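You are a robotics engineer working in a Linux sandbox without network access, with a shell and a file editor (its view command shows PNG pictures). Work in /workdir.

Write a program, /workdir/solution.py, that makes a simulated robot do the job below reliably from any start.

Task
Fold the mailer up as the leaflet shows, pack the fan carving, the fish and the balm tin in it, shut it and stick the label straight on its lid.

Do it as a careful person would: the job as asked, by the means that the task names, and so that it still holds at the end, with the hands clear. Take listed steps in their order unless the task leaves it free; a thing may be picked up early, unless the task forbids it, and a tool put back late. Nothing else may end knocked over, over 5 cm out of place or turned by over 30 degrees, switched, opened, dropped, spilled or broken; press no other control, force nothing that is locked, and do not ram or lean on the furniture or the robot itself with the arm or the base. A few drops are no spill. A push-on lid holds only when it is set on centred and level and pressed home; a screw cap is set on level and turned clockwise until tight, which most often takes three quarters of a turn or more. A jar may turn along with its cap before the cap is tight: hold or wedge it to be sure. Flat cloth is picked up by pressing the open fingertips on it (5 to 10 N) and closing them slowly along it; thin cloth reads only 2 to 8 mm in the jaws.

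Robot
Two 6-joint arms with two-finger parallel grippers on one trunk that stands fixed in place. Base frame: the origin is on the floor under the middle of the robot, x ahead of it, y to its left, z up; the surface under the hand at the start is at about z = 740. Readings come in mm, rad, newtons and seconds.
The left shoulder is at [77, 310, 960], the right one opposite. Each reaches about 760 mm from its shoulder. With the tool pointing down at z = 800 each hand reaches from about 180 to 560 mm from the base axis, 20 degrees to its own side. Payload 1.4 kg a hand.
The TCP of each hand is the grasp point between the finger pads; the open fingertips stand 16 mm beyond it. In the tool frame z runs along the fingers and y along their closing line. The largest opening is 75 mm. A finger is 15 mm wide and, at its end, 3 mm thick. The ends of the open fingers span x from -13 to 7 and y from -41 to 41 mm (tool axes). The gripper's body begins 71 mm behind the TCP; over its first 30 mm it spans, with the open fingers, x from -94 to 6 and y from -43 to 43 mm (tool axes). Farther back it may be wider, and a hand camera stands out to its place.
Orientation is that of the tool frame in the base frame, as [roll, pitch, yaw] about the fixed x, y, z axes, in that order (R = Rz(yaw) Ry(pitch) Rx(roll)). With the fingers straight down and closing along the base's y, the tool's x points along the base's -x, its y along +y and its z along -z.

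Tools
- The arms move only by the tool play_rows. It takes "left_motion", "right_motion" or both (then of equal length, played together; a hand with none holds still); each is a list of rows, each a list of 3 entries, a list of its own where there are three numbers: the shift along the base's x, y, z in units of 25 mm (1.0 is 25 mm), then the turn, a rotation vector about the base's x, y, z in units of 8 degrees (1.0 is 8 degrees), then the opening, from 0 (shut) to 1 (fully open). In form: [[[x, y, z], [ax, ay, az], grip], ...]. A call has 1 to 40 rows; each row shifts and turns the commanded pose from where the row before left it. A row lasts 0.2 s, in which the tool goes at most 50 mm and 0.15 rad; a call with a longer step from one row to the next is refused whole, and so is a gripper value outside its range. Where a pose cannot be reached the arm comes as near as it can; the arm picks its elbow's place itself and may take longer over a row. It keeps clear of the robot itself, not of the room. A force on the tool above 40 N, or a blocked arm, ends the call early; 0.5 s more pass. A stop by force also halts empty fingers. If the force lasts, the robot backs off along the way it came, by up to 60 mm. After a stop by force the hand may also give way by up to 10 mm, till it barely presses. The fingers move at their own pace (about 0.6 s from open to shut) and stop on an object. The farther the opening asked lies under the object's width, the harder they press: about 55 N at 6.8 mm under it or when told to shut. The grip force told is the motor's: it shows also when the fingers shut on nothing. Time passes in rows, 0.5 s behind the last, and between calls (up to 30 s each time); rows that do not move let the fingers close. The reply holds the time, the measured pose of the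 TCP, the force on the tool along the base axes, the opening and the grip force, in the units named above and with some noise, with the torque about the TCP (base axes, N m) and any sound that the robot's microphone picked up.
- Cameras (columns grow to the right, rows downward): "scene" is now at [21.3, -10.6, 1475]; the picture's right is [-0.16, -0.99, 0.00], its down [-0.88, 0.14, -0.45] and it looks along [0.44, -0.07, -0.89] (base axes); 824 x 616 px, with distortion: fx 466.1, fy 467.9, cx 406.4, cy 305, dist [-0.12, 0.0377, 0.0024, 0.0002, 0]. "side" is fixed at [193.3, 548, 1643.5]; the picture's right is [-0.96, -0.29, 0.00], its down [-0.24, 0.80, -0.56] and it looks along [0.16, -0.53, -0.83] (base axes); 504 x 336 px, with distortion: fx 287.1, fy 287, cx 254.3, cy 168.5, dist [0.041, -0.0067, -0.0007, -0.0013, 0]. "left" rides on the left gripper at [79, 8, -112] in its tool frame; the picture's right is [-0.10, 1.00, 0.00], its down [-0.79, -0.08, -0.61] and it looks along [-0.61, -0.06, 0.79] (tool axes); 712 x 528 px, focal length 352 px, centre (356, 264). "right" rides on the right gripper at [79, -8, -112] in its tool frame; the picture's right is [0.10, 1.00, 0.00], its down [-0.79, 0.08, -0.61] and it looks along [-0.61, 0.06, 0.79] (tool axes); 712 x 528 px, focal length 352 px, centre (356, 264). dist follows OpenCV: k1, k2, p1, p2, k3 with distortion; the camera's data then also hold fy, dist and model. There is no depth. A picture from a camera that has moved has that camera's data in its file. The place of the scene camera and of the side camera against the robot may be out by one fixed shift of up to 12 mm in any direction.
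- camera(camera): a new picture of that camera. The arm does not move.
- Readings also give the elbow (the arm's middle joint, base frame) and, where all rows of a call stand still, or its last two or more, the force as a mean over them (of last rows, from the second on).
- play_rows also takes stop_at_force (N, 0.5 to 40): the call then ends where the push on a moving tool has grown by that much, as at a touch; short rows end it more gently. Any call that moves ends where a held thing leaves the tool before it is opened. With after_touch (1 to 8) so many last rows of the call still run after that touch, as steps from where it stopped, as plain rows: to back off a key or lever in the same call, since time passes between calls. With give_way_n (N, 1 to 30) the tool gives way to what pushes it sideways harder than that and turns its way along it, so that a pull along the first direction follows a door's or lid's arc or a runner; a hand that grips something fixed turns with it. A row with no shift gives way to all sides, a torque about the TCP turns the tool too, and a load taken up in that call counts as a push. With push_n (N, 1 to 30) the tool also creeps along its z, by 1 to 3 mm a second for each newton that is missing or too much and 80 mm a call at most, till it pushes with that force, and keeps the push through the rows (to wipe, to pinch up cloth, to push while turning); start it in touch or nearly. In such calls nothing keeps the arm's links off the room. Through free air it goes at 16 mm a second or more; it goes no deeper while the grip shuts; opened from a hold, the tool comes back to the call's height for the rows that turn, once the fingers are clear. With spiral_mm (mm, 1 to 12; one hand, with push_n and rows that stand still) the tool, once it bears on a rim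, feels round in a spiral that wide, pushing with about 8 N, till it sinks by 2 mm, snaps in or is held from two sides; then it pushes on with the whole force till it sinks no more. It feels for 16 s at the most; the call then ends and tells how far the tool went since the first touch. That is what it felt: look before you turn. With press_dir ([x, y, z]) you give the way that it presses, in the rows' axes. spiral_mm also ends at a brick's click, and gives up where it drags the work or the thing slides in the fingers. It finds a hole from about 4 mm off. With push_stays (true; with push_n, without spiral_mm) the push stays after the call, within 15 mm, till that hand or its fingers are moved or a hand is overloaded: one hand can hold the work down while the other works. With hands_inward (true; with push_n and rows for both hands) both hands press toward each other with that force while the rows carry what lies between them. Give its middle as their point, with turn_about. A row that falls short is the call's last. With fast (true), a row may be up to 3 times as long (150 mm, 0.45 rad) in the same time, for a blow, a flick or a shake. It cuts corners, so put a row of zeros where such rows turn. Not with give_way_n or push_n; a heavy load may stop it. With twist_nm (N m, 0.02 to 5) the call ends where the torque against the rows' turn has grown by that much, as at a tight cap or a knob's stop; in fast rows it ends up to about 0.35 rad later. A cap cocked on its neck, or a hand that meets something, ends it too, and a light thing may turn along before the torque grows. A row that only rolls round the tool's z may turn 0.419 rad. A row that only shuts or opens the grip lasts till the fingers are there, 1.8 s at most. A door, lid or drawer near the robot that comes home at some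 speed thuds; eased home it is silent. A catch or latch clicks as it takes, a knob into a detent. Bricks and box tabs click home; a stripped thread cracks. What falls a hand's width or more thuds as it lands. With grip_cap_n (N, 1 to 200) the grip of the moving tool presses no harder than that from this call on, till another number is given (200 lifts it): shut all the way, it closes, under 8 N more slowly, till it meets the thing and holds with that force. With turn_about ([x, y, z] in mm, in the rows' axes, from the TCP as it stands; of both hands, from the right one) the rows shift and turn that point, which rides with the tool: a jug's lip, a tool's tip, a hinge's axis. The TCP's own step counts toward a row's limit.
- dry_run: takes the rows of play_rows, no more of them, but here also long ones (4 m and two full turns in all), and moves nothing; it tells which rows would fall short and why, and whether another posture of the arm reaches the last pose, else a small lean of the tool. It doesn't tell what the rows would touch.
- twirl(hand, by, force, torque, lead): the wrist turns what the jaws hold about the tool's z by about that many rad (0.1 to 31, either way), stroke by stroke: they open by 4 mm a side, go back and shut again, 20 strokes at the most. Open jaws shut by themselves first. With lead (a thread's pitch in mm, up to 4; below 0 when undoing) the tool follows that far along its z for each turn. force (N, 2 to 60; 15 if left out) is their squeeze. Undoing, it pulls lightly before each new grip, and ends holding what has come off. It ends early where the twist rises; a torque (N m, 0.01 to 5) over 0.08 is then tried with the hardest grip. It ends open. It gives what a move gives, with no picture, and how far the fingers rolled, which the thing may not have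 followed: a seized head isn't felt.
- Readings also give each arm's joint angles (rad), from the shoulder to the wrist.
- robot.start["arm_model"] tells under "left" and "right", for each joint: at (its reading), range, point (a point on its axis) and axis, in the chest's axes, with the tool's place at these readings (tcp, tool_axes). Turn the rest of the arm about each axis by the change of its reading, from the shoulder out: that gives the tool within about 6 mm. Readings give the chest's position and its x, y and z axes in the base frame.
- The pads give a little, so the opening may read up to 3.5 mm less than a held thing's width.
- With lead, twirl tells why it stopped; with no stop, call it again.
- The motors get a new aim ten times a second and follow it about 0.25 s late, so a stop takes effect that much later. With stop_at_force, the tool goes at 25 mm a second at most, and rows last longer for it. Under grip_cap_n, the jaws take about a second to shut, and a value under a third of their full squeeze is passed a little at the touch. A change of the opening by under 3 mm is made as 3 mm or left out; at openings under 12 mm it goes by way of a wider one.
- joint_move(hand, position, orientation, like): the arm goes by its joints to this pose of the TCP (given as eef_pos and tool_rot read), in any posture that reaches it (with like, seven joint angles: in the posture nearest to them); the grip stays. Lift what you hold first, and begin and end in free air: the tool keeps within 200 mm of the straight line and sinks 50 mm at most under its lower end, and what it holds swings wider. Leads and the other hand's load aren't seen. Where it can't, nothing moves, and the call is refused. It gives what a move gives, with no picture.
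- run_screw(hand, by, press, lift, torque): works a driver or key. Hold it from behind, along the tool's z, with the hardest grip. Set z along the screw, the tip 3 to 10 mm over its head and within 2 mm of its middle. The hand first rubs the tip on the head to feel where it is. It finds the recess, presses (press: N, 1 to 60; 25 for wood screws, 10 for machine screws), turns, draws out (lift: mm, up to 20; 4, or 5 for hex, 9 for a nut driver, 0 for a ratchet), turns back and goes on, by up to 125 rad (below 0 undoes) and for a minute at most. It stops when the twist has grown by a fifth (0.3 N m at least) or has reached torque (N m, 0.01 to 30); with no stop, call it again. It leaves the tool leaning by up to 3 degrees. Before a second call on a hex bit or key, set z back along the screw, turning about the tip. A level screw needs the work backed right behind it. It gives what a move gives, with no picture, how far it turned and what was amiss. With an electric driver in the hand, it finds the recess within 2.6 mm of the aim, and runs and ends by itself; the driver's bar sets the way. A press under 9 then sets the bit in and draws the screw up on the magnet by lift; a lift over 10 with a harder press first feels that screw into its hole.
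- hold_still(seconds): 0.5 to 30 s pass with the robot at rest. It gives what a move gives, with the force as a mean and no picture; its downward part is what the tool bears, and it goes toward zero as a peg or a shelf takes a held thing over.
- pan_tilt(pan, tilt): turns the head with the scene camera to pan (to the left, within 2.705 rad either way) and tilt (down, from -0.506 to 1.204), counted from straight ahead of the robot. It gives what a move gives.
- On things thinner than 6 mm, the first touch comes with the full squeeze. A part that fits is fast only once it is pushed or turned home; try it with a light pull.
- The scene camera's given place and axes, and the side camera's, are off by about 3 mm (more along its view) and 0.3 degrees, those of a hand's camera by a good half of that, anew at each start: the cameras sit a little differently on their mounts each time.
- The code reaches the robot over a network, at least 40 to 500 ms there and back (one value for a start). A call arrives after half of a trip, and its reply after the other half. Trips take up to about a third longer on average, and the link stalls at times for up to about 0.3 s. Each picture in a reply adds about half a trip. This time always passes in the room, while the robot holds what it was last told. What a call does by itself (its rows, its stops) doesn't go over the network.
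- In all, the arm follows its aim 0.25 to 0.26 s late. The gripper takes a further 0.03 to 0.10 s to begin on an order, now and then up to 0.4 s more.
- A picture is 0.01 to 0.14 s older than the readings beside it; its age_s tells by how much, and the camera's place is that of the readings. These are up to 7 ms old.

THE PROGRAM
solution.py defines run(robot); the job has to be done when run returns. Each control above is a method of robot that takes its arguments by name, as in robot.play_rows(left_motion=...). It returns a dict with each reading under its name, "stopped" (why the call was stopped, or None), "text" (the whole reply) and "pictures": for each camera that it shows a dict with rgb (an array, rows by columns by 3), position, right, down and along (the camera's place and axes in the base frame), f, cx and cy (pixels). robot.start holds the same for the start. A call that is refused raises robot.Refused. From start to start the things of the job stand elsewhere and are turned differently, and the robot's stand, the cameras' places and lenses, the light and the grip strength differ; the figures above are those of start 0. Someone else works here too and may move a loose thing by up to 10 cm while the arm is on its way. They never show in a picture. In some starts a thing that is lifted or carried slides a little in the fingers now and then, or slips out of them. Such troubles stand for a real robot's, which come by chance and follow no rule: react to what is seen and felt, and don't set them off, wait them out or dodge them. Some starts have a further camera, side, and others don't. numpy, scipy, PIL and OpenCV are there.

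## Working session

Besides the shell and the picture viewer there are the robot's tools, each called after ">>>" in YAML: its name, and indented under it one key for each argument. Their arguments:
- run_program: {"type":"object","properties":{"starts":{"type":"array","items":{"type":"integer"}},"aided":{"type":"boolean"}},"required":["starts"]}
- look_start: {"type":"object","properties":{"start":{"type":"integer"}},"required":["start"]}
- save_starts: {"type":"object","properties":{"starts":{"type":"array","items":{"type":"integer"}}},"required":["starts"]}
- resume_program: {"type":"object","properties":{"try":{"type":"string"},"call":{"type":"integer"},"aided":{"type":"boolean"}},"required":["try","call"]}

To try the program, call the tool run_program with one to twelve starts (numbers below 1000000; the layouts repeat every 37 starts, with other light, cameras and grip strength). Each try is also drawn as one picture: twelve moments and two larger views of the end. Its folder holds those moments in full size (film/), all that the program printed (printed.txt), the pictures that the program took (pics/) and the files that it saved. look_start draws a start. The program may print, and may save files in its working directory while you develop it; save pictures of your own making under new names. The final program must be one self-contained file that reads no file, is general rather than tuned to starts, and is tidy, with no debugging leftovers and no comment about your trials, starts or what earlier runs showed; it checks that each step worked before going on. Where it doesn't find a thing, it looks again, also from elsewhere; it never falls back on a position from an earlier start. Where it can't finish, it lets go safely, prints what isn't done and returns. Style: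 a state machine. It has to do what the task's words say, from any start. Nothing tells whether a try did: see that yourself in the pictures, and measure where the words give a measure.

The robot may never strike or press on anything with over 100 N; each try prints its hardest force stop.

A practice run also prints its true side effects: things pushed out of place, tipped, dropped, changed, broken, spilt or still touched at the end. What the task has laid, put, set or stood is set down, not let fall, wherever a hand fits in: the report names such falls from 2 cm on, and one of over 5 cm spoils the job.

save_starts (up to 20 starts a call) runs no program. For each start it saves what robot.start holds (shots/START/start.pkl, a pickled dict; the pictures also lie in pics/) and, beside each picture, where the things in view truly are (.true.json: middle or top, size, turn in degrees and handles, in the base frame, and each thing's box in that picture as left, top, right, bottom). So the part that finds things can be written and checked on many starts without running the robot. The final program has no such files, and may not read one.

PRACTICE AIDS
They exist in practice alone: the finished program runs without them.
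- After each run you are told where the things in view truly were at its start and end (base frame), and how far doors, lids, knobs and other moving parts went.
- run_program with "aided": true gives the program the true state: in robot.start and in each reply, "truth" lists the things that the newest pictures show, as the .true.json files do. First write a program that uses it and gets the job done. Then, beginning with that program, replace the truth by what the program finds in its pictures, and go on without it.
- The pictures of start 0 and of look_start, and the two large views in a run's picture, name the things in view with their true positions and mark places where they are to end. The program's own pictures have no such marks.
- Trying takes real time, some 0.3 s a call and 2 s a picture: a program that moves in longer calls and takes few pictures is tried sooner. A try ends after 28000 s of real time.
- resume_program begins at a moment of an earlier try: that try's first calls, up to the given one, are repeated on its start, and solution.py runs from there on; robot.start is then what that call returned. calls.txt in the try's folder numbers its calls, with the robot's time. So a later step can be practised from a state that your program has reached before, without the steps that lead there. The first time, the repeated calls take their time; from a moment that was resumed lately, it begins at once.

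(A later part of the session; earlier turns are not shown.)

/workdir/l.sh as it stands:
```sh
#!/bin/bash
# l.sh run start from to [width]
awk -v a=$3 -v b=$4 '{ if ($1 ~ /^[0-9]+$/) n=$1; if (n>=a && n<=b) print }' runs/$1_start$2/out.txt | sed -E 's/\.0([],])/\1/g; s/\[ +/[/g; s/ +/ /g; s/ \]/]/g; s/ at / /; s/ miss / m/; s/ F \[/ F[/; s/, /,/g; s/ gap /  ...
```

```bash
cd /workdir && cat src/g_pack.py src/h_job.py
```

```text
# ---------------------------------------------------------------- moves for the goods

# Each thing's width, where along its length and under which heading it is taken, and the stance for laying it down.
GOODS = {'fan carving': (54, 2, 68, dict(u=7, w=-34.5, heading=0, pitch=32, roll=7)),
         'fish': (34, -7, 90, dict(u=7, w=16, heading=0, pitch=31, roll=0)),
         'balm tin': (49, 0, 90, dict(u=1, w=51.5, heading=90, pitch=8, roll=-6))}


def hover(hand, name, spot):
    width, _, heading, place = GOODS[name]
    hand.fly(spot, **dict(place, u=-10, w=25, z=80, heading=heading, gap=min(width + 26, 74)))


def straddle(hand, spot, hold):
    """Bring the pads, which lie behind the leaning fingertips, over the place where a thing is to be held."""
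    heading = hand.stance['heading']
    hand.refer(spot)
    hand.go(u=0, w=hold - hand.stance['pitch'] / 2.5, z=BOARD + 32, heading=heading, settle=2)


def pick(hand, name):
    """Take the thing under the fingers across its width, and lift it clear of the others."""
    width, _, _, place = GOODS[name]
    lag = hand.miss()[2]
    ground = touch_down(hand, BOARD + 4, 24, force=4) - abs(place['roll']) / 4
    hand.sweep([dict(z=ground + 1.5 - max(lag, 0)), dict(gap=0)], settle=4, grip_cap_n=25)
    hand.laden = True
    hand.go(z=ground + 45, speed=10)
    if abs(hand.gap - width) > 7:
        raise Failed(f'the {name} is not between the fingers')


def lay(hand, name, box, hold):
    """Carry the held thing round the wing and over the wall, and ease it down and up to its neighbour."""
    width, _, _, place = GOODS[name]
    hand.refer(box)
    beside = max(hand.stance['w'], 255)
    hand.sweep([dict(w=beside), dict(place, u=-6, w=beside, z=60), dict(w=165, z=RIM + 24), dict(w=place['w'] + 8)])
    hand.go(u=place['u'] - hold)
    hand.sweep([dict(z=34, speed=16), dict(z=28, speed=3)])
    lag, force = hand.miss()[2], hand.force[2]
    for z in np.arange(24, -12, -2.5):
        hand.go(z=z, w=place['w'] + np.interp(z, (13, 16), (0, 8)), speed=4)
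        if hand.miss()[2] - lag > np.interp(hand.force[2] - force, (0, 4), (4.5, 2.5)):
            break
    if hand.gap < width - 12:
        raise Failed(f'the {name} has slipped from the fingers')
    hand.laden = False
    hand.sweep([dict(gap=hand.gap + 7)], settle=2, grip_cap_n=200)
    hand.sweep([dict(z=30, speed=8), dict(z=RIM + 25), dict(u=-8), dict(w=250)])


# ---------------------------------------------------------------- moves for the label

LID_TOP = RIM + CARD / 2
LABEL_PLACE = 4, -20, 0


def take_label(hand, label):
    """Raise the label's free end on the lower finger, pinch it and peel it off its feeder."""
    hand.refer(label)
    hand.go(u=-66, w=0, z=61, finger=INNER, gap=32, heading=90, roll=-62, speed=12, settle=2)
    hand.go(u=-33, speed=6, settle=1)
    du, _, dz = np.clip(-hand.miss(), -4, 4)
    hand.frame = label.moved(du, 0, 0).sloped(dz / 2, 0)
    hand.sweep([dict(u=-32.5), dict(u=-31.5, z=75, gap=24), dict(u=-28, z=81, gap=14)], speed=4, settle=1)
    hand.has_label = True
    hand.go(u=-24, z=87, finger=MIDDLE, gap=0, settle=4)
    hand.sweep([dict(u=-25, z=95), dict(u=-23, z=110), dict(u=-19, z=135), dict(z=170, speed=12)], speed=5)


def lay_label(hand, spot):
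    """Bring the label's far end down on the lid, then its held end."""
    hand.refer(spot)
    hand.sweep([dict(u=-15, w=0, z=127, heading=90, speed=12), dict(u=-24, z=110), dict(u=-29, z=95),
                dict(u=-31, z=84)], speed=6)


def free_label(hand):
    """Open the fingers and draw the lower one out from under the label."""
    hand.has_label = False
    hand.go(finger=INNER, gap=14, settle=3)
    hand.sweep([dict(u=-46, z=84, roll=-55), dict(u=-64, z=86), dict(u=-70, z=130, speed=16)], speed=3)
    hand.go(u=-30, w=120, z=160)


def reach_label(hand, spot):
    hand.fly(spot, u=20, w=80, z=150, heading=90, pitch=30, gap=8)
    hand.go(w=0, z=100)
    press_down(hand, 14, height=LID_TOP)


def rub_label(hand):
    """Press the label on at its ends, its corners and its middle."""
    for w, gap in (0, 66), (-18, 70), (18, 70), (0, 24):
        hand.sweep([dict(push=NO_PUSH), dict(z=96), dict(u=0, w=w, gap=gap)])
        press_down(hand, 12, height=LID_TOP)
    hand.sweep([dict(push=NO_PUSH), dict(z=96), dict(w=100, z=150)])


# ---------------------------------------------------------------- what the robot knows of the work

SURVEY = [dict(u=10, w=60, z=130, heading=20, pitch=-10), dict(u=20, w=110, z=110, heading=85),
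          dict(u=10, w=70, z=70, heading=100, roll=-20), dict(u=30, w=120, z=80, heading=65, pitch=20),
          dict(u=20, w=110, z=90, heading=40, roll=25), dict(u=10, w=90, z=80, roll=35),
          dict(u=30, w=50, z=70, pitch=15), dict(u=10, w=0, z=70, heading=-30, roll=-10, pitch=-15)]
# For each kind of hinge: the least angle that will do once it is creased, the usual one, and the largest.
CREASED = {'inner': (22, 30, 140), 'ear': (78, 90, 120), 'front': (19, 28, 92), 'back': (0, 41, 60),
           'outer': (19, 30, 70), 'tuck': (52, 68, 110), 'wing': (85, 100, 135), 'lid': (89, 90, 92)}


def side_hinges(hand):
    return [f'{hand.name} {part}' for part in ('outer', 'top', 'inner')]


class Bench:
    """The two hands, and the mailer's place and folds as last seen."""

    def __init__(self, robot):
        self.robot = robot
        self.left, self.right = self.hands = [Hand(robot, name, robot.start) for name in ('left', 'right')]
        self.left.other, self.right.other = self.right, self.left
        self.box = self.lane = self.scene_pose = self.label = None
        self.folds = dict.fromkeys(PANELS, 0.0)

    def park(self):
        for hand in self.hands:
            hand.park()

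    def scene(self):
        view = View(self.robot.camera(camera='scene')['pictures']['scene'])
        if self.scene_pose:
            view.place, view.axes = self.scene_pose
        return view

    def locate_blank(self):
        view = self.scene()
        rough = search_blank(view, self.box, 130, 40, cell=3.0)
        if len(settle_view(view, rough, (8, 4, 3), [30, 30, 0, 0, 0, 5])[0]) < 80:
            raise Failed('the blank is not in sight')
        place, axes = self.scene_pose
        back = axes @ view.axes.T
        self.box = Frame(*(place + back @ (rough.origin - view.place))[:2], rough.yaw + turn_of(back)[2])

    def survey(self, hand):
        """Learn an arm's errors from its camera's pictures of the blank."""
        sightings, misses, before = [], [], self.box
        for stance in SURVEY:
            hand.fly(Frame(np.clip(self.box.x, 310, 380), self.box.y), **stance)
            view = hand.look()
            hide_shut_fingers(view, hand.side)
            carry_view(view, search_blank(view, self.box, 60, 12, blur=2), self.box)
            if len(settle_view(view, self.box, (15, 8, 4, 3), [30, 30, 30, 8, 8, 8])[0]) > 40:
                sightings.append((view, view.place, view.axes))
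                misses = fit_arm(hand, sightings)
        if sum(miss < 5 for miss in misses) < 5:
            raise Failed(f'the {hand.name} hand\'s pictures of the blank do not agree')
        hand.chain.tip = FINGERTIP + np.median([see_fingertips(view) for view, _, _ in sightings], 0)
        hand.fly(self.box, u=0, w=80, z=50, gap=8)
        hand.chain.tip[2] += touch_down(hand, CARD) - CARD + 0.5
        hand.sweep([dict(z=20), dict(z=160, w=100)])
        hand.park()
        self.locate_blank()
        if not self.box.near(before, 2, 1):
            raise Failed('the blank has moved')

    def locate(self, *hands):
        """Find the mailer anew; the stances of the given hands, which are at it, go along. Gives the sight of it."""
        edges = Edges(self.scene(), self.box)
        edges.locate(self.folds)
        self.box = edges.frame
        for hand in hands:
            if not hand.frame.near(self.box, 25, 10):
                raise Failed('the mailer has moved')
            hand.frame = self.box
        return edges

    def measure(self, *groups, hand=None):
        """Find the mailer and the angles of some groups of hinges, with the help of a hand's camera if given."""
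        sights = [self.locate()]
        if hand:
            sights.append(Edges(hand.look(), self.box, 3))
            sights[1].search(self.folds, 4, 0.7, 1.2)
        self.fit(sights, groups)

    def fit(self, sights, groups, reluctance=0.5):
        for names in groups:
            choices = {name: [self.folds[name], *np.arange(0, CREASED[name.split()[-1]][2], 1.5 * len(names)**2)]
                       for name in names}
            self.folds.update(fit_hinges(sights, self.folds, choices, reluctance))

    def overviews(self):
        """Sights of the mailer with the hands clear: from the scene camera, then from each hand's camera."""
        yield Edges(self.scene(), self.box)
        for hand in self.hands:
            hand.fly(Frame(0, self.lane), u=370, w=260, z=220, heading=90, pitch=30, gap=0 if hand.has_label else 74)
            view = hand.look()
            hand.park()
            yield Edges(view, self.box)

    def reassess(self, doubtful):
        """Find the mailer by the panels that are not in doubt, then the angles of the doubtful hinges."""
        for edges in self.overviews():
            with suppress(Failed):
                edges.locate({**self.folds, **dict.fromkeys(doubtful, np.nan)})
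                self.fit([edges], [doubtful], reluctance=7)
            with suppress(Failed):
                edges.locate(self.folds)
                self.box = edges.frame
                return
        raise Failed('the mailer is not in sight')

    def creased(self, name):
        return self.folds[name] >= CREASED[name.split()[-1]][0]

    def until_creased(self, name, tries, hand=None):
        """Give out tries till a hinge is seen to stay folded far enough."""
        for attempt in tries:
            if self.creased(name):
                return
            yield attempt
            self.folds[name] = CREASED[name.split()[-1]][1]
            self.measure([name], hand=hand)
        if not self.creased(name):
            raise Failed(f'the {name} hinge does not stay folded')

    def seek(self, hand, name, ground, swing):
        """Look for a thing on a hand's side with the scene camera, then with that hand's camera."""
        region = Frame(450, self.lane + 200 * hand.side)
        spot = see_thing(self.scene(), name, region, ground, 330, swing)
        for w, heading in (330, 0), (240, 25), (400, -15):
            if spot is None:
                hand.fly(Frame(0, self.lane), u=290, w=w, z=200, heading=heading, gap=74)
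                spot = see_thing(hand.look(), name, region, ground, 330, swing)
        return spot

    def pitch_by_label(self, hand):
        """How far a hand at the blank's side has to lean back to stay clear of the label's free end."""
        if hand is self.left or self.label is None:
            return 0
        return np.clip((112 - self.box.local(self.label.origin)[0]) / 2.5, 0, 14)

    def slide_box(self, x, y):
        """Take the box by its left side to a place, and keep hold of it."""
        hold_side(self.left, self.box)
        self.box = Frame(x, y)
        self.left.carry(self.box)

    def bring_box(self, x, y):
        if not self.box.near(Frame(x, y), 18, 5):
            self.slide_box(x, y)
            leave_side(self.left)
            self.locate()

    def locked(self, hand):
        return self.folds[hand.name + ' outer'] > 83

    def check_side(self, hand, pressed=True):
        """Tells whether a side that was rolled in is seen to stay so; notes its angles if it has sprung open."""
        outer, top, inner = side_hinges(hand)
        edges = self.locate()
        sprung = {**self.folds, outer: 50, top: 30, inner: 75}
        choices = {outer: np.arange(35 if pressed else 8, 70, 3), inner: np.arange(50, 105, 5)}
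        sprung.update(fit_hinges([edges], sprung, choices))
        if not pressed or edges.score(sprung) > edges.score(self.folds) + 9:
            self.folds.update({outer: sprung[outer], top: 0, inner: sprung[top] + sprung[inner]})
        return self.locked(hand)

    def doubt_left_side(self):
        """See whether the left side has come open and let the walls fall."""
        edges = Edges(self.scene(), self.box)
        unrolled = {'front': 52, 'back': 37, 'left outer': 50, 'left top': 0, 'left inner': 100}
        self.folds = max(self.folds, {**self.folds, **unrolled}, key=lambda folds: edges.find(folds)[0])

    def spring_back(self):
        """Note the angles to which the flaps return when no hand holds them."""
        limits = {'right wing': 100} if self.locked(self.left) else {'front': 52, 'back': 37}
        self.folds.update({name: min(self.folds[name], limit) for name, limit in limits.items()})
        for hand in self.hands:
            if not self.locked(hand):
                self.folds[hand.name + ' inner'] += self.folds[hand.name + ' top']
                self.folds[hand.name + ' top'] = 0

    def crease_inner_wall(self, hand):
        for force in self.until_creased(hand.name + ' inner', (15, 18, 12) * 2, hand):
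            start_side(hand, self.box, force, self.pitch_by_label(hand))

    def fold_side(self, hand):
        outer, top, inner = side_hinges(hand)
        for _ in range(3):
            for _ in self.until_creased(outer, range(3)):
                self.crease_inner_wall(hand)
                if lift_side(hand, self.box, self.folds[outer], self.folds[inner]):
                    self.folds[inner] = min(self.folds[inner], 20 + self.folds[inner] / 2)
                else:
                    self.measure([inner], hand=hand)
            roll_side(hand, self.box, self.folds[outer], self.folds[inner])
            self.folds.update({outer: 90, top: 85, inner: 95})
            if self.check_side(hand, lock_side(hand)):
                return
        raise Failed(f'the {hand.name} side does not lock')


# ---------------------------------------------------------------- the state machine

# The hinges whose angles are in doubt when a state breaks off.
AT_STAKE = {'raise_back': ['back'], 'raise_front': ['back'], 'pin_ears': ['back'], 'crease_tuck': ['tuck'],
            'lock_left_side': ['left outer', 'left inner'], 'lock_right_side': ['right outer', 'right inner'],
            'shut_lid': ['lid', 'tuck']}


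class Job(Bench):
    """The states of the job. Each does one step, checks it, and gives the state that follows."""

    def __init__(self, robot):
        super().__init__(robot)
        self.packed, self.labelled, self.setbacks, self.broken_off = set(), False, 0, None

    def advance(self, state):
        try:
            return state()
        except (Failed, self.robot.Refused) as trouble:
            print(f'Setback in {state.__name__}: {trouble}')
            self.setbacks += 1
            if state != self.recover:
                self.broken_off = state.__name__
            return self.recover if self.setbacks < 12 else self.finish

    def find_blank(self):
        """Find the blank, and take the scene camera's sight of it as the measure of all places."""
        self.park()
        for pan, tilt in (-0.1, 1.08), (-0.4, 1.0), (0.3, 1.0):
            self.robot.pan_tilt(pan=pan, tilt=tilt)
            view = self.scene()
            self.box = search_blank(view, Frame(350, 400 * pan), 240, 60, cell=3.0)
            if len(settle_view(view, self.box, (8, 4, 3), [30, 30, 8, 0.3, 0.3, 5])[0]) > 110:
                self.scene_pose, self.lane = (view.place, view.axes), self.box.y
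                return self.survey_arms
        raise Failed('the blank is not in sight')

    def survey_arms(self):
        for hand in self.hands:
            if not hand.surveyed:
                self.survey(hand)
                hand.surveyed = True
        self.label = self.seek(self.right, 'label', FEEDER, 45)
        self.park()
        return self.square_blank

    def square_blank(self):
        """Lay the blank square to the robot, where both hands reach all its flaps."""
        goal = Frame(np.clip(self.box.x, 303, 345), self.lane + 5)
        for _ in range(4):
            if not self.box.near(goal, 15, 5):
                drag(self.hands, self.box, goal)
                self.box = goal
                self.locate()
        if not self.box.near(goal, 30, 10):
            raise Failed('the blank does not slide')
        return self.crease_flaps

    def crease_flaps(self):
        """Crease the inner wall and the ears of each side while the other hand holds the blank down."""
        for hand in self.right, self.left:
            holder = hand.other
            inner, front, back = (f'{hand.name} {flap}' for flap in ('inner', 'front ear', 'back ear'))
            if all(map(self.creased, (inner, front, back))):
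                continue
            hand.fly(self.box, u=0, w=200, z=110)
            holder.fly(self.box, u=-15, w=48, z=90, heading=85, pitch=30, gap=74)
            press_down(holder, 20, (0, -4))
            self.locate()
            self.crease_inner_wall(hand)
            for _ in self.until_creased(front, range(4), hand):
                crease_ear(hand, self.box, -84, self.folds[front])
            hand.go(u=0, w=170, z=105, pitch=0)
            holder.sweep([dict(push=NO_PUSH), dict(z=20), dict(u=45)])
            press_down(holder, 20, (0, -4))
            self.locate()
            for _ in self.until_creased(back, range(4), hand):
                crease_ear(hand, self.box, 88, self.folds[back])
            holder.sweep([dict(push=NO_PUSH), dict(z=90), dict(w=120), dict(w=180, z=130, heading=20, pitch=0)])
        return self.raise_back

    def raise_back(self):
        """Lift the back wall by its left ear, and hand it over to the right hand."""
        left, right, wall = self.left, self.right, self.folds['back']
        self.locate()
        grip_back_ear(left, self.box, wall, max(6, wall - 30))
        turn_back_wall(left, (wall, 0), (max(wall, 20), 2))
        self.box = Frame(np.clip(self.box.x, 345, 374), self.lane + 10)
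        left.carry(self.box)
        turn_back_wall(left, (max(wall, 20), 2), (42, 1))
        self.folds['back'] = 41
        self.locate()
        grip_back_ear(right, self.box, 41, 3)
        leave_back_ear(left)
        self.box = Frame(378, self.lane + 20)
        right.carry(self.box)
        right.sweep([dict(push=(5, 0, 0))] * 4 + [dict(push=NO_PUSH)])
        return self.raise_front

    def raise_front(self):
        self.locate()
        self.left.fly(self.box, u=-102, w=60, z=100, heading=90, pitch=16, gap=30)
        if self.folds['front']:
            self.measure(['front'], hand=self.left)
        for _ in self.until_creased('front', range(3), self.left):
            tip_box(self.right)
        self.right.go(push=(-2, 0, -8), speed=3, **on_back_ear(45, 7))
        self.folds['back'] = 45
        self.locate(self.left)
        raise_front_wall(self.left, self.folds['front'])
        self.folds['front'] = 88
        return self.pin_ears

    def pin_ears(self):
        """Take both right ears in the right hand, which so holds the front and the back wall upright."""
        left, right = self.left, self.right
        self.locate(right)
        right.go(push=NO_PUSH)
        for heading in -0.2, -1.5, 1.3, -0.8, 0.5, -2.2, 2, -1.2, 0:
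            turn_back_wall(right, (self.folds['back'], 0), (70, 0))
            self.folds['back'] = 89
            if pin_front_ear(right, heading):
                left.go(gap=24, settle=2)
                self.measure(['front'], hand=left)
                if self.folds['front'] > 85:
                    break
                left.go(gap=0)
            release_back_wall(right)
            self.folds.update(front=88, back=37)
            self.locate(right)
            right.go(settle=1)
            pinch(right, 'back ear')
        else:
            raise Failed('the front ear does not go between the fingers')
        left.go(gap=40)
        left.sweep([dict(z=110), dict(w=150, z=130, gap=0)])
        self.fit([self.locate()], [['front']], reluctance=7)
        if self.folds['front'] < 80:
            raise Failed('the front wall does not stand')
        return self.lock_left_side

    def lock_left_side(self):
        self.fold_side(self.left)
        self.folds.update(front=89.5, back=89.5)
        self.right.go(gap=16, push=NO_PUSH)
        self.right.sweep([dict(u=20, z=90, pitch=42), dict(u=-15, w=200, z=150, pitch=12)])
        return self.lock_right_side

    def lock_right_side(self):
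        if not self.check_side(self.left):
            raise Failed('the left side has come open')
        self.slide_box(378, self.lane + 90)
        self.left.go(push=(0, 0, -10))
        self.locate()
        self.fold_side(self.right)
        self.right.park()
        leave_side(self.left)
        return self.pack

    def pack(self):
        if not self.check_side(self.right):
            raise Failed('the right side has come open')
        self.bring_box(350, max(self.lane + 20, -110))
        self.park()
        spots = {name: self.seek(self.left, name, BOARD, 180) for name in GOODS if name not in self.packed}
        for name, spot in spots.items():
            if spot is None:
                raise Failed(f'the {name} is not in sight')
            if not self.holds(spot):
                self.fetch(name, spot)
            self.packed.add(name)
        return self.check_packing

    def holds(self, spot):
        return all(np.abs(self.box.local(spot.origin)[:2]) < (HALF_DEPTH, EAR_HINGE))

    def fetch(self, name, spot):
        """Take a thing that was seen at a frame, after a closer look, and lay it in the box."""
        hand = self.left
        for _ in range(4):
            flip = (spot.yaw + 25) % 180 - 25 - spot.yaw
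            hold = GOODS[name][1] * cos(flip)
            hover(hand, name, spot.moved(0, 0, flip))
            seen = see_thing(hand.look(), name, spot, BOARD, 120, 20)
            if seen and seen.near(spot, 25, 15):
                straddle(hand, seen.moved(0, 0, flip), hold)
                spot, seen = seen, see_thing(hand.look(), name, seen, BOARD, 120, 20)
                if seen and seen.near(spot, 12, 10):
                    pick(hand, name)
                    self.locate()
                    return lay(hand, name, self.box, hold)
            if seen is None:
                break
            spot = seen
        raise Failed(f'the {name} is not where it was')

    def check_packing(self):
        self.park()
        view = self.locate().view
        for name in GOODS:
            spot = see_thing(view, name, self.box.moved(80, 150, 0), CARD, 330, 180)
            if spot and not self.holds(spot):
                self.packed.remove(name)
                raise Failed(f'the {name} is not in the box')
        self.bring_box(352, np.clip(self.lane + 60, -45, 20))
        return self.crease_tuck

    def crease_tuck(self):
        """Crease the tuck flap while the left hand holds the lid."""
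        left, right = self.left, self.right
        hold_lid(left, self.box)
        left.go(push=(-2, 0, -5))
        self.locate()
        for _ in self.until_creased('tuck', range(3)):
            if self.folds['tuck'] < 25:
                start_tuck(right, self.box)
                self.folds['tuck'] = 35
                self.locate()
            fold_tuck(right, self.box, 0, 127, w=16, force=6)
            right.go(settle=5)
            leave_tuck(right)
        return self.crease_wings

    def crease_wings(self):
        """Crease the right wing, and hold the lid by it for the left one."""
        left, right = self.left, self.right
        fold_wing(right, self.box)
        self.folds['right wing'] = 175
        right.go(push=(-1, 0, -9))
        if not left.parked:
            left.go(gap=30, push=NO_PUSH)
            left.go(w=190, z=165)
        self.locate()
        fold_wing(left, self.box)
        left.go(settle=3)
        for hand in self.hands:
            leave_wing(hand)
            self.folds[hand.name + ' wing'] = CREASED['wing'][1]
        self.locate()
        return self.shut_lid

    def shut_lid(self):
        right, lid = self.right, self.folds['lid']
        if lid < 60:
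            fold_tuck(right, self.box, lid, 110, w=5, force=3)
            lower_lid(right, lid)
        for w in 5, -20, 25, 5:
            if right.parked:
                right.fly(self.box, u=-10, w=w, z=170, heading=90, pitch=42, gap=70, finger=OUTER)
            press_lid(right)
            self.park()
            self.folds.update(lid=90, tuck=90)
            self.measure(['lid'])
            if self.creased('lid'):
                return self.fetch_label
            if self.folds['lid'] < 60:
                break
        raise Failed('the lid does not stay shut')

    def fetch_label(self):
        right = self.right
        label = self.seek(right, 'label', FEEDER, 45)
        if label is None:
            raise Failed('the label is not in sight')
        if self.holds(label):
            reach_label(self.left, label)
            return self.press_label
        right.fly(label, u=-70, w=0, z=120, heading=90, roll=-55, gap=16)
        label = see_label_closely(right.look(), label)
        if label is None:
            raise Failed('the label is not where it was')
        take_label(right, label)
        return self.stick_label

    def stick_label(self):
        """See how the label hangs in the fingers, and lay it straight on the lid."""
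        left, right = self.left, self.right
        self.locate()
        spot = self.box.moved(*LABEL_PLACE)
        right.fly(spot, u=-15, w=0, z=165, heading=90, roll=-60)
        hanging = spot.sloped(154, 33)
        label = (see_thing(self.scene(), 'label', hanging, 0, 20, 20)
                 or see_thing(right.look(), 'label', hanging, 0, 20, 20))
        if label is None:
            right.has_label = False
            raise Failed('the label is not in the fingers')
        lay_label(right, spot.moved(0, 0, hanging.yaw - label.yaw).moved(0, -hanging.local(label.origin)[1], 0))
        reach_label(left, spot)
        free_label(right)
        right.park()
        return self.press_label

    def press_label(self):
        rub_label(self.left)
        self.park()
        label = see_thing(self.locate().view, 'label', self.box, LID_TOP, 70, 30)
        if label is None:
            raise Failed('the label is not on the lid')
        self.labelled = label.near(self.box.moved(*LABEL_PLACE), 20, 8)
        return self.finish

    def recover(self):
        """Clear the hands, see how far the mailer is folded, and go on from there."""
        for hand in self.hands:
            if not hand.parked:
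                let_go(hand)
        self.park()
        if not self.scene_pose:
            return self.find_blank
        if not self.right.surveyed:
            self.locate_blank()
            return self.survey_arms
        if self.locked(self.left) and self.broken_off.startswith('lock'):
            self.doubt_left_side()
        self.spring_back()
        self.reassess(AT_STAKE.get(self.broken_off, []))
        self.spring_back()
        if not self.locked(self.left):
            return self.square_blank if self.broken_off in ('square_blank', 'crease_flaps') else self.raise_back
        for done, state in ((self.locked(self.right), self.lock_right_side), (len(self.packed) == len(GOODS), self.pack),
                            (self.folds['tuck'] > 25, self.check_packing), (self.creased('right wing'), self.crease_tuck),
                            (self.creased('left wing'), self.crease_wings), (self.creased('lid'), self.shut_lid)):
            if not done:
                return state
        return self.stick_label if self.right.has_label else self.fetch_label

    def finish(self):
        for hand in self.hands:
            if not hand.parked:
                with suppress(Failed, self.robot.Refused):
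                    let_go(hand)
                    hand.park()
        steps = {'folding the mailer': all(map(self.locked, self.hands)),
                 **{f'packing the {name}': name in self.packed for name in GOODS},
                 'shutting the lid': self.creased('lid'), 'sticking the label on straight': self.labelled}
        undone = [step for step, done in steps.items() if not done]
        print('Not done: ' + ', '.join(undone) if undone else 'The mailer is packed, shut and labelled.')


def run(robot):
    job = Job(robot)
    state = job.find_blank
    while state:
        state = job.advance(state)
```

```bash
cd /workdir && cat src/e_sight.py
```

```text
def make_edges(spacing=8):
    """Points on the mailer's edges and hinges, their steps along them and their panels; each panel's borders."""
    points, steps, owners, borders = [], [], [], []
    for index, (name, (_, _, _, outline)) in enumerate(PANELS.items()):
        corners = np.array(outline, float)
        ways = np.roll(corners, -1, 0) - corners
        for corner, way in zip(corners, ways):
            count = int(np.linalg.norm(way) / spacing + 0.5)
            for point in corner + way * (np.arange(count)[:, None] + 0.5) / count:
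                if all(parent != name or point @ out < hinge - 0.5 for parent, out, hinge, _ in PANELS.values()):
                    points.append([*point, 0])
                    steps.append([*way / count, 0])
                    owners.append(index)
        outward = unit(ways[:, ::-1] * [1, -1])
        outward *= np.sign(((corners - corners.mean(0)) * outward).sum(1))[:, None]
        borders.append(np.resize(np.c_[outward, (corners * outward).sum(1)], (8, 3)))
    return np.array(points), np.array(steps), np.array(owners), np.array(borders).transpose(0, 2, 1)


EDGE_POINTS, EDGE_STEPS, EDGE_PANELS, BORDERS = make_edges()
WAYS = 12


def visible_edges(frame, angles, eye):
    """The edge points, with their steps, that the mailer does not hide from an eye. A NaN angle drops a flap."""
    axes, origins = map(np.array, zip(*list(fold(frame, angles).values())[1:]))
    points = np.einsum('nij,nj->ni', axes[EDGE_PANELS], EDGE_POINTS) + origins[EDGE_PANELS]
    steps = np.einsum('nij,nj->ni', axes[EDGE_PANELS], EDGE_STEPS)
    local, rays = (points - origins[:, None]) @ axes, unit(eye - points) @ axes
    reach = -local[..., 2] / (rays[..., 2] + 1e-9)
    crossing = local[..., :2] + rays[..., :2] * reach[..., None]
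    shown = ~((crossing @ BORDERS[:, :2] < BORDERS[:, 2:]).all(2) & (reach > 2)).any(0)
    shown &= np.isfinite(points[:, 0])
    return points[shown], steps[shown]


def warmth(rgb):
    """How much redder than blue colours are; card and wood are warm, the arms are not."""
    logs = np.log(rgb.astype(np.float32) + 4)
    return logs[..., 0] - logs[..., 2]


class Edges:
    """For each pixel of a view and each direction: how much speaks for an edge or a crease of the card there."""

    def __init__(self, view, frame, shrink=1):
        self.view, self.frame, self.shrink = view, frame, shrink
        rgb = cv2.resize(view.rgb.astype(np.float32), None, None, 1 / shrink, 1 / shrink, cv2.INTER_AREA)
        shade = shade_of(rgb)
        card_warmth, card_shade = [np.nanpercentile(view.plan(image, frame.moved(60, 0, 0), 170, 8, 0), 65)
                                   for image in (warmth(view.rgb), view.shade)]
        warm = cv2.GaussianBlur(warmth(rgb), (0, 0), 1) > card_warmth - 0.3
        gripper = cv2.erode(np.float32(~warm & (shade < card_shade)), np.ones((2, 2)))
        warm = cv2.dilate(np.float32(warm), np.ones((5, 5))) * (1 - cv2.dilate(gripper, np.ones((8, 8)), anchor=(3, 3)))
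        rows, columns = np.mgrid[-6:7, -6:7]
        energies = []
        for angle in np.arange(WAYS) * 180 / WAYS:
            along, across = columns * cos(angle) + rows * sin(angle), rows * cos(angle) - columns * sin(angle)
            bell = np.exp(-across**2 / 2 - along**2 / 14)
            step, line = across * bell, (np.average(across**2, weights=bell) - across**2) * bell
            energies.append(sum(cv2.filter2D(shade, -1, 2 * kernel / np.abs(kernel).sum())**2
                                for kernel in (step, line)))
        floor = 0.025**2 + 0.6 * np.mean(energies, 0)
        self.maps = np.concatenate([
            (np.minimum(energy / (floor + 1.6 * cv2.GaussianBlur(energy, (0, 0), 2.5)), 1) - 0.25) * warm
            for energy in energies])
        self.size = np.array(shade.shape[::-1])

    def pixels(self, points):
        return (self.view.project(points) + 0.5) / self.shrink - 0.5

    def sample(self, angles):
        """The visible edge points, their directions in the picture and their weights."""
        points, steps = visible_edges(self.frame, angles, self.view.place)
        pixels = self.pixels(points)
        strides = self.pixels(points + steps) - pixels
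        lengths, directions = np.linalg.norm(strides, axis=1), unit(strides)
        one, other = cKDTree(pixels).query_pairs(5, output_type='ndarray').T
        apart = pixels[one] - pixels[other]
        along = (apart * directions[one]).sum(1)
        overlap = (np.exp((along**2 - (apart**2).sum(1)) / 4) * (1 - np.abs(along) / 5)
                   * (directions[one] * directions[other]).sum(1)**8)
        lengths = np.minimum(lengths / 5, 1)
        crowd = lengths + sum(np.bincount(a, overlap * lengths[b], len(points)) for a, b in ((one, other), (other, one)))
        ways = np.rint(np.arctan2(strides[:, 1], strides[:, 0]) / np.pi * WAYS) % WAYS
        return points, ways, lengths / np.maximum(crowd, 1)

    def support(self, pixels, ways):
        """The evidence at pixels, given as one row for each edge point."""
        inside = ((pixels > 1) & (pixels < self.size - 2)).all(2)
        rows = pixels[..., 1] + (ways * self.size[1])[:, None].astype(np.float32)
        return inside * cv2.remap(self.maps, pixels[..., 0], rows, cv2.INTER_LINEAR)

    def score(self, angles):
        points, ways, weights = self.sample(angles)
        return weights @ self.support(self.pixels(points)[:, None].astype(np.float32), ways)[:, 0]

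    def search(self, angles, reach, cell, swing):
        """Move the frame to the best fit within reach and swing; give the share of the edges that agree."""
        frame, best = self.frame, -np.inf
        points, ways, weights = self.sample(angles)
        shifts = np.arange(-reach, reach + cell / 2, cell)
        shifts = np.stack(np.meshgrid(shifts, shifts, [1]), -1).reshape(-1, 3).astype(np.float32)
        for yaw in np.linspace(-swing, swing, 2 * int(swing / cell * 2.5) + 1):
            turned = frame.moved(0, 0, yaw).world(frame.local(points))
            pixels = self.pixels(turned)
            slopes = [self.pixels(turned + axis) - pixels for axis in frame.axes.T[:2]]
            support = self.support(shifts @ np.stack([*slopes, pixels], 1).astype(np.float32), ways)
            scores = weights @ support
            top = scores.argmax()
            if scores[top] > best:
                best, seen = scores[top], weights @ (support[:, top] != 0)
                self.frame = frame.moved(*shifts[top, :2].tolist(), yaw)
        return best / (seen + 20)

    def refine(self, angles):
        """Fit the frame closely, letting the walls stand a little off their angles; give the share that agrees."""
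        eased = dict(angles)
        for step in 1.5, 1, 0.5:
            for name in angles:
                if angles[name] > 10 and not name.endswith(('ear', 'top')):
                    eased.update(fit_hinges([self], eased, {name: eased[name] + step * np.arange(-4, 5)}))
            share = self.search(eased, 4 * step, 0.5 * step, step)
        return share

    def find(self, angles):
        """How well the mailer is seen near the frame, or else farther off, and where."""
        finds = []
        for reach, cell, swing, enough in (18, 1.5, 5, 0.4), (3, 1.5, 1, 0.31), (120, 3, 33, 0):
            edges = copy(self)
            edges.search(angles, reach, cell, swing)
            finds.append((edges.refine(angles), edges.frame))
            if any(share > enough for share, _ in finds):
                break
        return max(finds, key=lambda find: find[0])

    def locate(self, angles):
        share, frame = self.find(angles)
        if share < 0.2:
            raise Failed('the mailer is not in sight')
        self.frame = frame


def fit_hinges(sights, angles, choices, reluctance=0.5):
    """The angles of some hinges, out of the choices for each, that agree best with the sights."""
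    def merit(trial):
        change = sum(abs(angle - angles[name]) for name, angle in trial.items())
        return sum(edges.score({**angles, **trial}) for edges in sights) - min(change / 10, reluctance)

    return max((dict(zip(choices, values)) for values in product(*choices.values())), key=merit)


# ---------------------------------------------------------------- the goods and the label

BOARD, FEEDER = 9.0, 75.0
# Each thing's tint against that of the table, and how far that strays between sunlight and shadow.
TINTS = {'fan carving': ((0.19, -0.09, -1.05), (0.16, 0.13, 0.8)), 'fish': ((0.42, 0.23, -0.45), (0.2, 0.22, 0.8)),
         'balm tin': ((-0.56, -0.02, -1.0), (0.3, 0.15, 0.9)), 'label': ((-0.15, -0.25, 0.3), (0.14, 0.13, 0.55))}
# The height of each thing's outline, and that outline.
SHAPES = {'fan carving': (15, [(-27, 0), (-10, 48), (4, 43), (16, 31), (24, 16), (27, 0),
                               (24, -16), (16, -31), (4, -43), (-10, -48)]),
          'fish': (9, [(0, -46), (11, -36), (17, -15), (13, 5), (6, 21), (14, 40), (14, 46),
                       (-14, 46), (-14, 40), (-6, 21), (-13, 5), (-17, -15), (-11, -36)]),
          'balm tin': (16, [(22 * cos(angle), 22 * sin(angle)) for angle in range(0, 360, 15)]),
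          'label': (0, [(-45, -30), (-45, 30), (45, 30), (45, -30)])}


def tints(view, near):
    """Redness, yellowness and shade of each pixel, against those of the table round a frame."""
    logs = np.log(cv2.GaussianBlur(view.rgb.astype(np.float32), (0, 0), 0.7) + 4)
    image = np.dstack([logs[..., :2] - logs[..., 1:], logs[..., :2].mean(2)])
    table = view.plan(image, Frame(near.x, near.y), 200, 5, 0).reshape(-1, 3)
    table = table[table[:, :2].sum(1) > np.nanpercentile(table[:, :2].sum(1), 80) - 0.2]
    return image - np.median(table[table[:, 2] >= np.median(table[:, 2])], 0)


def match_thing(view, name, near, ground, reach, swing):
    """How well a thing on a ground is seen within reach and swing of a frame, and its frame."""
    (tint, spread), (height, outline) = TINTS[name], SHAPES[name]
    swing = 0 if name == 'balm tin' else swing
    likeness = 1 / (1 + (((tints(view, near) - tint) / spread)**2).sum(2)**2).astype(np.float32)
    for cell, step in (2, 5), (0.5, 0.5):
        rim, span = int(68 / cell), int(reach / cell)
        plan = np.nan_to_num(view.plan(likeness, near, (rim + span) * cell, cell, ground + height), nan=0.3)
        finds = []
        for yaw in np.arange(-swing, swing + 0.1, step):
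            corners = (np.array(outline) @ turn([0, 0, yaw])[:2, :2].T / cell + rim)[:, ::-1]
            shape = cv2.fillPoly(np.zeros((2 * rim + 1,) * 2, np.float32), [np.int32(corners * 16)], 1, shift=4)
            kernel = np.subtract(*[cv2.GaussianBlur(shape, (0, 0), blur / cell) for blur in (1.5, 5)])
            _, score, _, (column, row) = cv2.minMaxLoc(cv2.matchTemplate(plan, kernel, cv2.TM_CCORR))
            finds.append((score / kernel.clip(0).sum(), (row - span) * cell, (column - span) * cell, yaw))
        score, *change = max(finds)
        near, reach, swing = near.moved(*change), 4, min(swing, 5)
    return score, near


def see_thing(view, name, near, ground, reach, swing):
    """The frame of a thing, or None where it is not seen. A wide search must tell the label from the white arms."""
    score, frame = match_thing(view, name, near, ground, reach, swing)
    return frame if score > (0.5 if name == 'label' and reach > 100 else 0.28) else None


def see_label_closely(view, near):
    """The label's frame in a hand's picture, raised by as much as its size there shows the hand to hang too low."""
    rise = max(np.arange(-9, 17, 1.5), key=lambda rise: match_thing(view, 'label', near, FEEDER + rise, 40, 10)[0])
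    label = see_thing(view, 'label', near, FEEDER + rise, 40, 10)
    return label and label.sloped(rise, 0)
```

```bash
cd /workdir && cat f.sh sm.sh; ls runs/092_start1 | head -30; tail -70 runs/092_start1/out.txt | cut -c1-260
```

```text
#!/bin/bash
# f.sh run start from to [drop-regex] [width]
./l.sh $1 $2 $3 $4 300 | sed -E "s/ (${5:-XX})=[-0-9]+//g; s/ t[0-9]+ / /; /SEE/! s/\.[0-9]?//g" | cut -c1-${6:-135}
#!/bin/bash
date; for d in runs/$1_*; do echo "== $d $(grep saved $d/out.txt | tail -1)"; grep -E "^!!|BAD|THING|STOP" $d/out.txt | grep -v "left the tool\|^!! Setback" | cut -c1-150; [ -n "$2" ] && (grep -E "FIT" $d/out.txt | sed 's/^[0-9]* FIT //;s/right /R/g;s/left /L/g;s/ront //g;s/ack e/e/g;s/nner//g;s/ear//g' | tr -d '\n'; echo); done
c006_scene.png
c009_left.png
c012_left.png
c015_left.png
c018_left.png
c021_left.png
c024_left.png
c027_left.png
c030_left.png
c045_scene.png
c048_right.png
c051_right.png
c054_right.png
c057_right.png
c060_right.png
c063_right.png
c066_right.png
c069_right.png
c088_scene.png
c089_scene.png
c132_scene.png
c139_scene.png
c167_scene.png
c168_right.png
c195_scene.png
c196_right.png
c203_scene.png
c230_scene.png
c231_right.png
c240_scene.png
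898 take_label r t965 at [-28.1   1.2  81.2] miss [-0.1  1.2  0.2] F [-0.6 -0.2 -4.9] p62 gap 13.6 | [336.0, -6.0, 741.0] -93.0 0 Rbe=90 Rfe=90 Ri=91 Rw=103 Ro=90 Rt=88
  NEAR 900 right label 6 step 0/6 finger
900 take_label r t967 at [-25.8   1.3  84. ] miss [-1.8  1.3 -3. ] F [-2.5  0.6 -2.9] p61 gap 0.2 | [336.0, -6.0, 741.0] -93.0 0 Rbe=90 Rfe=90 Ri=91 Rw=103 Ro=90 Rt=88
902 take_label r t971 at [-17.5   1.6 172.6] miss [1.5 1.6 2.6] F [ 0.   0.8 -4.4] p63 gap 0.2 | [336.0, -6.0, 741.0] -93.0 0 Rbe=90 Ri=91 Rw=103 Ro=90 Rt=88
== saved 902 -> stick_label t971
903 LOC 346 -0 -3 moved [-0. -0.] err [-1.   1.4 -0.3] [44] 
905 stick_label* r t976 at [-15.   -1.5 162.6] miss [ 0.  -1.5 -2.4] F [0.9 0.4 0.1] p60 gap 0.2 | [336.0, -6.0, 741.0] -93.0 0 B=91 F=89 Lt=85 L=91 Rfe=90 Ri=91 Rw=103 Ro=90 Rt=88 T=88
906 SEE label 0.17 at 340 -14 -3 err [-15.5   0.1   0.1]  h 0
907 SEE label 0.25 at 369 -41 22 err [ 14.8 -25.4  25.1]  h 0
!! Setback in stick_label: the label is not in the fingers
== saved 907 -> recover t976
909 let_go r t979 at [335.1  17.4 161.8] miss [ 0.6 -0.6 -0.9] F [-0.5 -1.5  2.4] p60 gap 16.2 | [336.0, -6.0, 741.0] -93.0 0 B=91 F=89 Lt=85 L=91 Rfe=90 Ri=91 Rw=103 Ro=90 Rt=88 T=88
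911 let_go r t981 at [335.4  17.8 231.2] miss [ 0.9 -0.3 -1.5] F [ 0.8  0.6 -3. ] p60 gap 16.2 | [336.0, -6.0, 741.0] -93.0 0 F=89 Lt=85 L=91 Rfe=90 Ri=91 Rw=103 Ro=90 Rt=88 T=88
913 let_go r t984 at [334.1 158.7 231.9] miss [-0.4  0.7 -0.8] F [-0.1  3.2  1.3] p60 gap 16.2 | [336.0, -6.0, 741.0] -93.0 0 F=89 L=91 Rbe=90 Rfe=90 Ri=91 Rw=103 Ro=90 Rt=88 T=88
915 recover* r t989 at [299.5 449.2 179.4] miss [-0.5 -0.8 -0.6] F [-4.   3.  -1.5] p0 gap 16.2 | [336.0, -6.0, 741.0] -93.0 0 Lfe=90 Lo=90 Lt=85 Rfe=90 Ro=90 Rt=88
916 FIT
== saved 916 -> fetch_label t989
917 SEE label 0.37 at 133 -418 -30 err [ -72.4 -176.    47.5]  h 75.0
919 seek* r t993 at [288.7 328.6 198.2] miss [-1.3 -1.4 -1.8] F [ 1.7 -2.1  0.5] p-0 gap 74.2 | [336.0, -6.0, 741.0] -93.0 0 Rbe=90 Rfe=90 Ri=91 Rw=103 Ro=90 Rt=88
920 SEE label 0.56 at 349 -318 46 err [ 9.1 56.2 90.5]  h 75.0
922 fetch_label* r t1002 at [-69.2  -1.5 118.9] miss [ 0.8 -1.5 -1.1] F [ 0.3 -0.3  1.4] p45 gap 15.9 | [336.0, -6.0, 741.0] -93.0 0 Rbe=90 Rfe=90 Ri=91 Rw=103 Ro=90 Rt=88
923 SEE label 0.06 at 286 -318 32 err [  41.3  -35.4 -107.5]  h 67.5
!! Setback in fetch_label: the label is not where it was
== saved 923 -> recover t1002
925 let_go r t1006 at [300.7 367.2 118.3] miss [ 1.7  0.6 -0.6] F [-0.3 -0.8 -0.1] p44 gap 31.9 | [336.0, -6.0, 741.0] -93.0 0 Rbe=90 Rfe=90 Ri=91 Rw=103 Ro=90 Rt=88
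927 let_go r t1008 at [300.3 366.5 188.6] miss [ 1.3 -0.  -0.2] F [-0.2 -0.2 -1.8] p44 gap 31.9 | [336.0, -6.0, 741.0] -93.0 0 Rbe=90 Rfe=90 Ri=91 Rw=103 Ro=90 Rt=88
929 let_go r t1010 at [299.8 450.  189.1] miss [ 0.7 -0.   0.2] F [1.1 3.5 0.7] p44 gap 31.9 | [336.0, -6.0, 741.0] -93.0 0 Lfe=90 Li=94 Lw=97 Lo=90 Lt=85 Rt=88
931 recover* r t1018 at [301.8 449.3 179.6] miss [ 1.8 -0.7 -0.4] F [ 0.5  0.3 -2.6] p0 gap 31.9 | [336.0, -6.0, 741.0] -93.0 0 Lfe=90 Lo=90 Lt=85 Rfe=90 Ro=90 Rt=88
932 FIT
== saved 932 -> fetch_label t1018
933 SEE label 0.37 at 133 -418 -30 err [ 119.7  182.9 -156.5]  h 75.0
935 seek* r t1022 at [289.8 330.2 199.4] miss [-0.2  0.2 -0.6] F [ 3.7 -1.9  0.5] p0 gap 73.7 | [336.0, -6.0, 741.0] -93.0 0 Rbe=90 Rfe=90 Ri=91 Rw=103 Ro=90 Rt=88
936 SEE label 0.45 at 679 0 1 err [ 137.2 -504.8 -125. ]  h 75.0
938 seek* r t1025 at [289.5 239.4 199.1] miss [-0.5 -0.6 -0.9] F [ 3.6 -0.2  1.2] p-0 gap 73.7 | [336.0, -6.0, 741.0] -93.0 0 L=91 Rbe=90 Rfe=90 Ri=91 Rw=103 Ro=90 Rt=88
939 SEE label 0.28 at 339 -383 36 err [ 27.1  -4.9 -90. ]  h 75.0
941 seek* r t1028 at [290.2 399.2 199.8] miss [ 0.2 -0.8 -0.2] F [-3.9  4.1 -1. ] p-0 gap 73.7 | [336.0, -6.0, 741.0] -93.0 0 Lfe=90 Li=94 Lw=97 Lo=90 Lt=85 Rt=88
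942 SEE label 0.34 at 297 -432 37 err [ 12.   58.6 -89. ]  h 75.0
!! Setback in fetch_label: the label is not in sight
== saved 942 -> recover t1028
944 let_go r t1030 at [290.8 465.4 199.3] miss [ 0.6 -0.8 -0.5] F [ 4.  -3.3  1.4] p0 gap 73.7 | [336.0, -6.0, 741.0] -93.0 0 Lfe=90 Li=94 Lw=97 Lo=90 Lt=85 Rt=88
946 let_go r t1032 at [291.1 466.2 269.4] miss [ 1.   0.  -0.4] F [ 0.   1.1 -2.2] p3 gap 73.7 | [336.0, -6.0, 741.0] -93.0 0 Lbe=90 Lfe=90 Li=94 Lw=97 Lo=90 Lt=85
948 let_go r t1033 at [289.5 449.9 269.4] miss [-0.6 -0.1 -0.5] F [ 3.  -2.6  2.5] p2 gap 73.7 | [336.0, -6.0, 741.0] -93.0 0 Lbe=90 Lfe=90 Li=94 Lw=97 Lo=90 Lt=85
950 recover* r t1034 at [299.7 448.3 179.4] miss [-0.3 -1.7 -0.6] F [ 0.2 -1.2  1.7] p0 gap 73.7 | [336.0, -6.0, 741.0] -93.0 0 Lfe=90 Lo=90 Lt=85 Rfe=90 Ro=90 Rt=88
951 FIT
== saved 951 -> fetch_label t1034
952 SEE label 0.37 at 132 -418 -30 err [ 120.1  183.1 -156.5]  h 75.0
954 seek* r t1038 at [290.5 328.1 199.4] miss [ 0.5 -1.9 -0.6] F [ 3.3 -3.1  1.4] p0 gap 73.7 | [336.0, -6.0, 741.0] -93.0 0 Rbe=90 Rfe=90 Ri=91 Rw=103 Ro=90 Rt=88
955 SEE label 0.40 at 682 8 1 err [ 142.3 -512.2 -125. ]  h 75.0
957 seek* r t1041 at [289.9 236.8 199.5] miss [-0.1 -3.2 -0.5] F [ 4.1 -0.2  1. ] p-0 gap 73.7 | [336.0, -6.0, 741.0] -93.0 0 L=91 Rbe=90 Rfe=90 Ri=91 Rw=103 Ro=90 Rt=88
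958 SEE label 0.36 at 478 -106 40 err [ 169.8 -279.7  -86. ]  h 75.0
960 seek* r t1044 at [290.2 397.5 199.7] miss [ 0.2 -2.5 -0.3] F [-3.6  3.2 -1.3] p0 gap 73.7 | [336.0, -6.0, 741.0] -93.0 0 Lfe=90 Li=94 Lw=97 Lo=90 Lt=85 Rt=88
961 SEE label 0.34 at 333 -406 36 err [ 12.3  13.4 -90. ]  h 75.0
!! Setback in fetch_label: the label is not in sight
== saved 961 -> recover t1044
963 let_go r t1046 at [291.6 463.4 198.9] miss [ 1.4 -1.1 -0.8] F [ 4.3 -3.1  1.9] p1 gap 73.7 | [336.0, -6.0, 741.0] -93.0 0 Lfe=90 Li=94 Lw=97 Lo=90 Lt=85 Rt=88
965 let_go r t1048 at [291.2 463.3 269.8] miss [ 1.  -1.2  0.1] F [ 0.4  0.5 -2.3] p3 gap 73.7 | [336.0, -6.0, 741.0] -93.0 0 Lbe=90 Lfe=90 Li=94 Lw=97 Lo=90 Lt=85
967 let_go r t1049 at [291.3 448.  269.8] miss [ 1.1 -2.   0.1] F [ 3.  -3.2  2.6] p3 gap 73.7 | [336.0, -6.0, 741.0] -93.0 0 Lbe=90 Lfe=90 Li=94 Lw=97 Lo=90 Lt=85
969 recover* r t1051 at [300.6 448.7 180. ] miss [ 0.6 -1.3 -0. ] F [-0.7 -1.9  1.7] p0 gap 73.7 | [336.0, -6.0, 741.0] -93.0 0 Lfe=90 Lo=90 Lt=85 Rfe=90 Ro=90 Rt=88
970 FIT
== saved 970 -> fetch_label t1051
971 SEE label 0.37 at 132 -418 -30 err [ 120.1  183.1 -156.5]  h 75.0
973 seek* r t1054 at [290.1 329.8 199.6] miss [ 0.1 -0.2 -0.4] F [ 3.3 -1.8  0.8] p0 gap 73.7 | [336.0, -6.0, 741.0] -93.0 0 Rbe=90 Rfe=90 Ri=91 Rw=103 Ro=90 Rt=88
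974 SEE label 0.47 at 679 -1 1 err [ 136.4 -504.2 -125. ]  h 75.0
976 seek* r t1057 at [290.  239.4 199.5] miss [-0.  -0.6 -0.5] F [-0.4 -1.   0.3] p0 gap 73.7 | [336.0, -6.0, 741.0] -93.0 0 L=91 Rbe=90 Rfe=90 Ri=91 Rw=103 Ro=90 Rt=88
977 SEE label 0.34 at 476 -113 40 err [ 165.1 -274.7  -86. ]  h 75.0
979 seek* r t1060 at [289.6 399.3 200. ] miss [-0.4 -0.7  0. ] F [-3.5  2.8 -1.2] p-0 gap 73.7 | [336.0, -6.0, 741.0] -93.0 0 Lfe=90 Li=94 Lw=97 Lo=90 Lt=85 Rt=88
980 SEE label 0.34 at 297 -432 37 err [ 12.   58.6 -89. ]  h 75.0
!! Setback in fetch_label: the label is not in sight
== saved 980 -> recover t1060
!! too many
```

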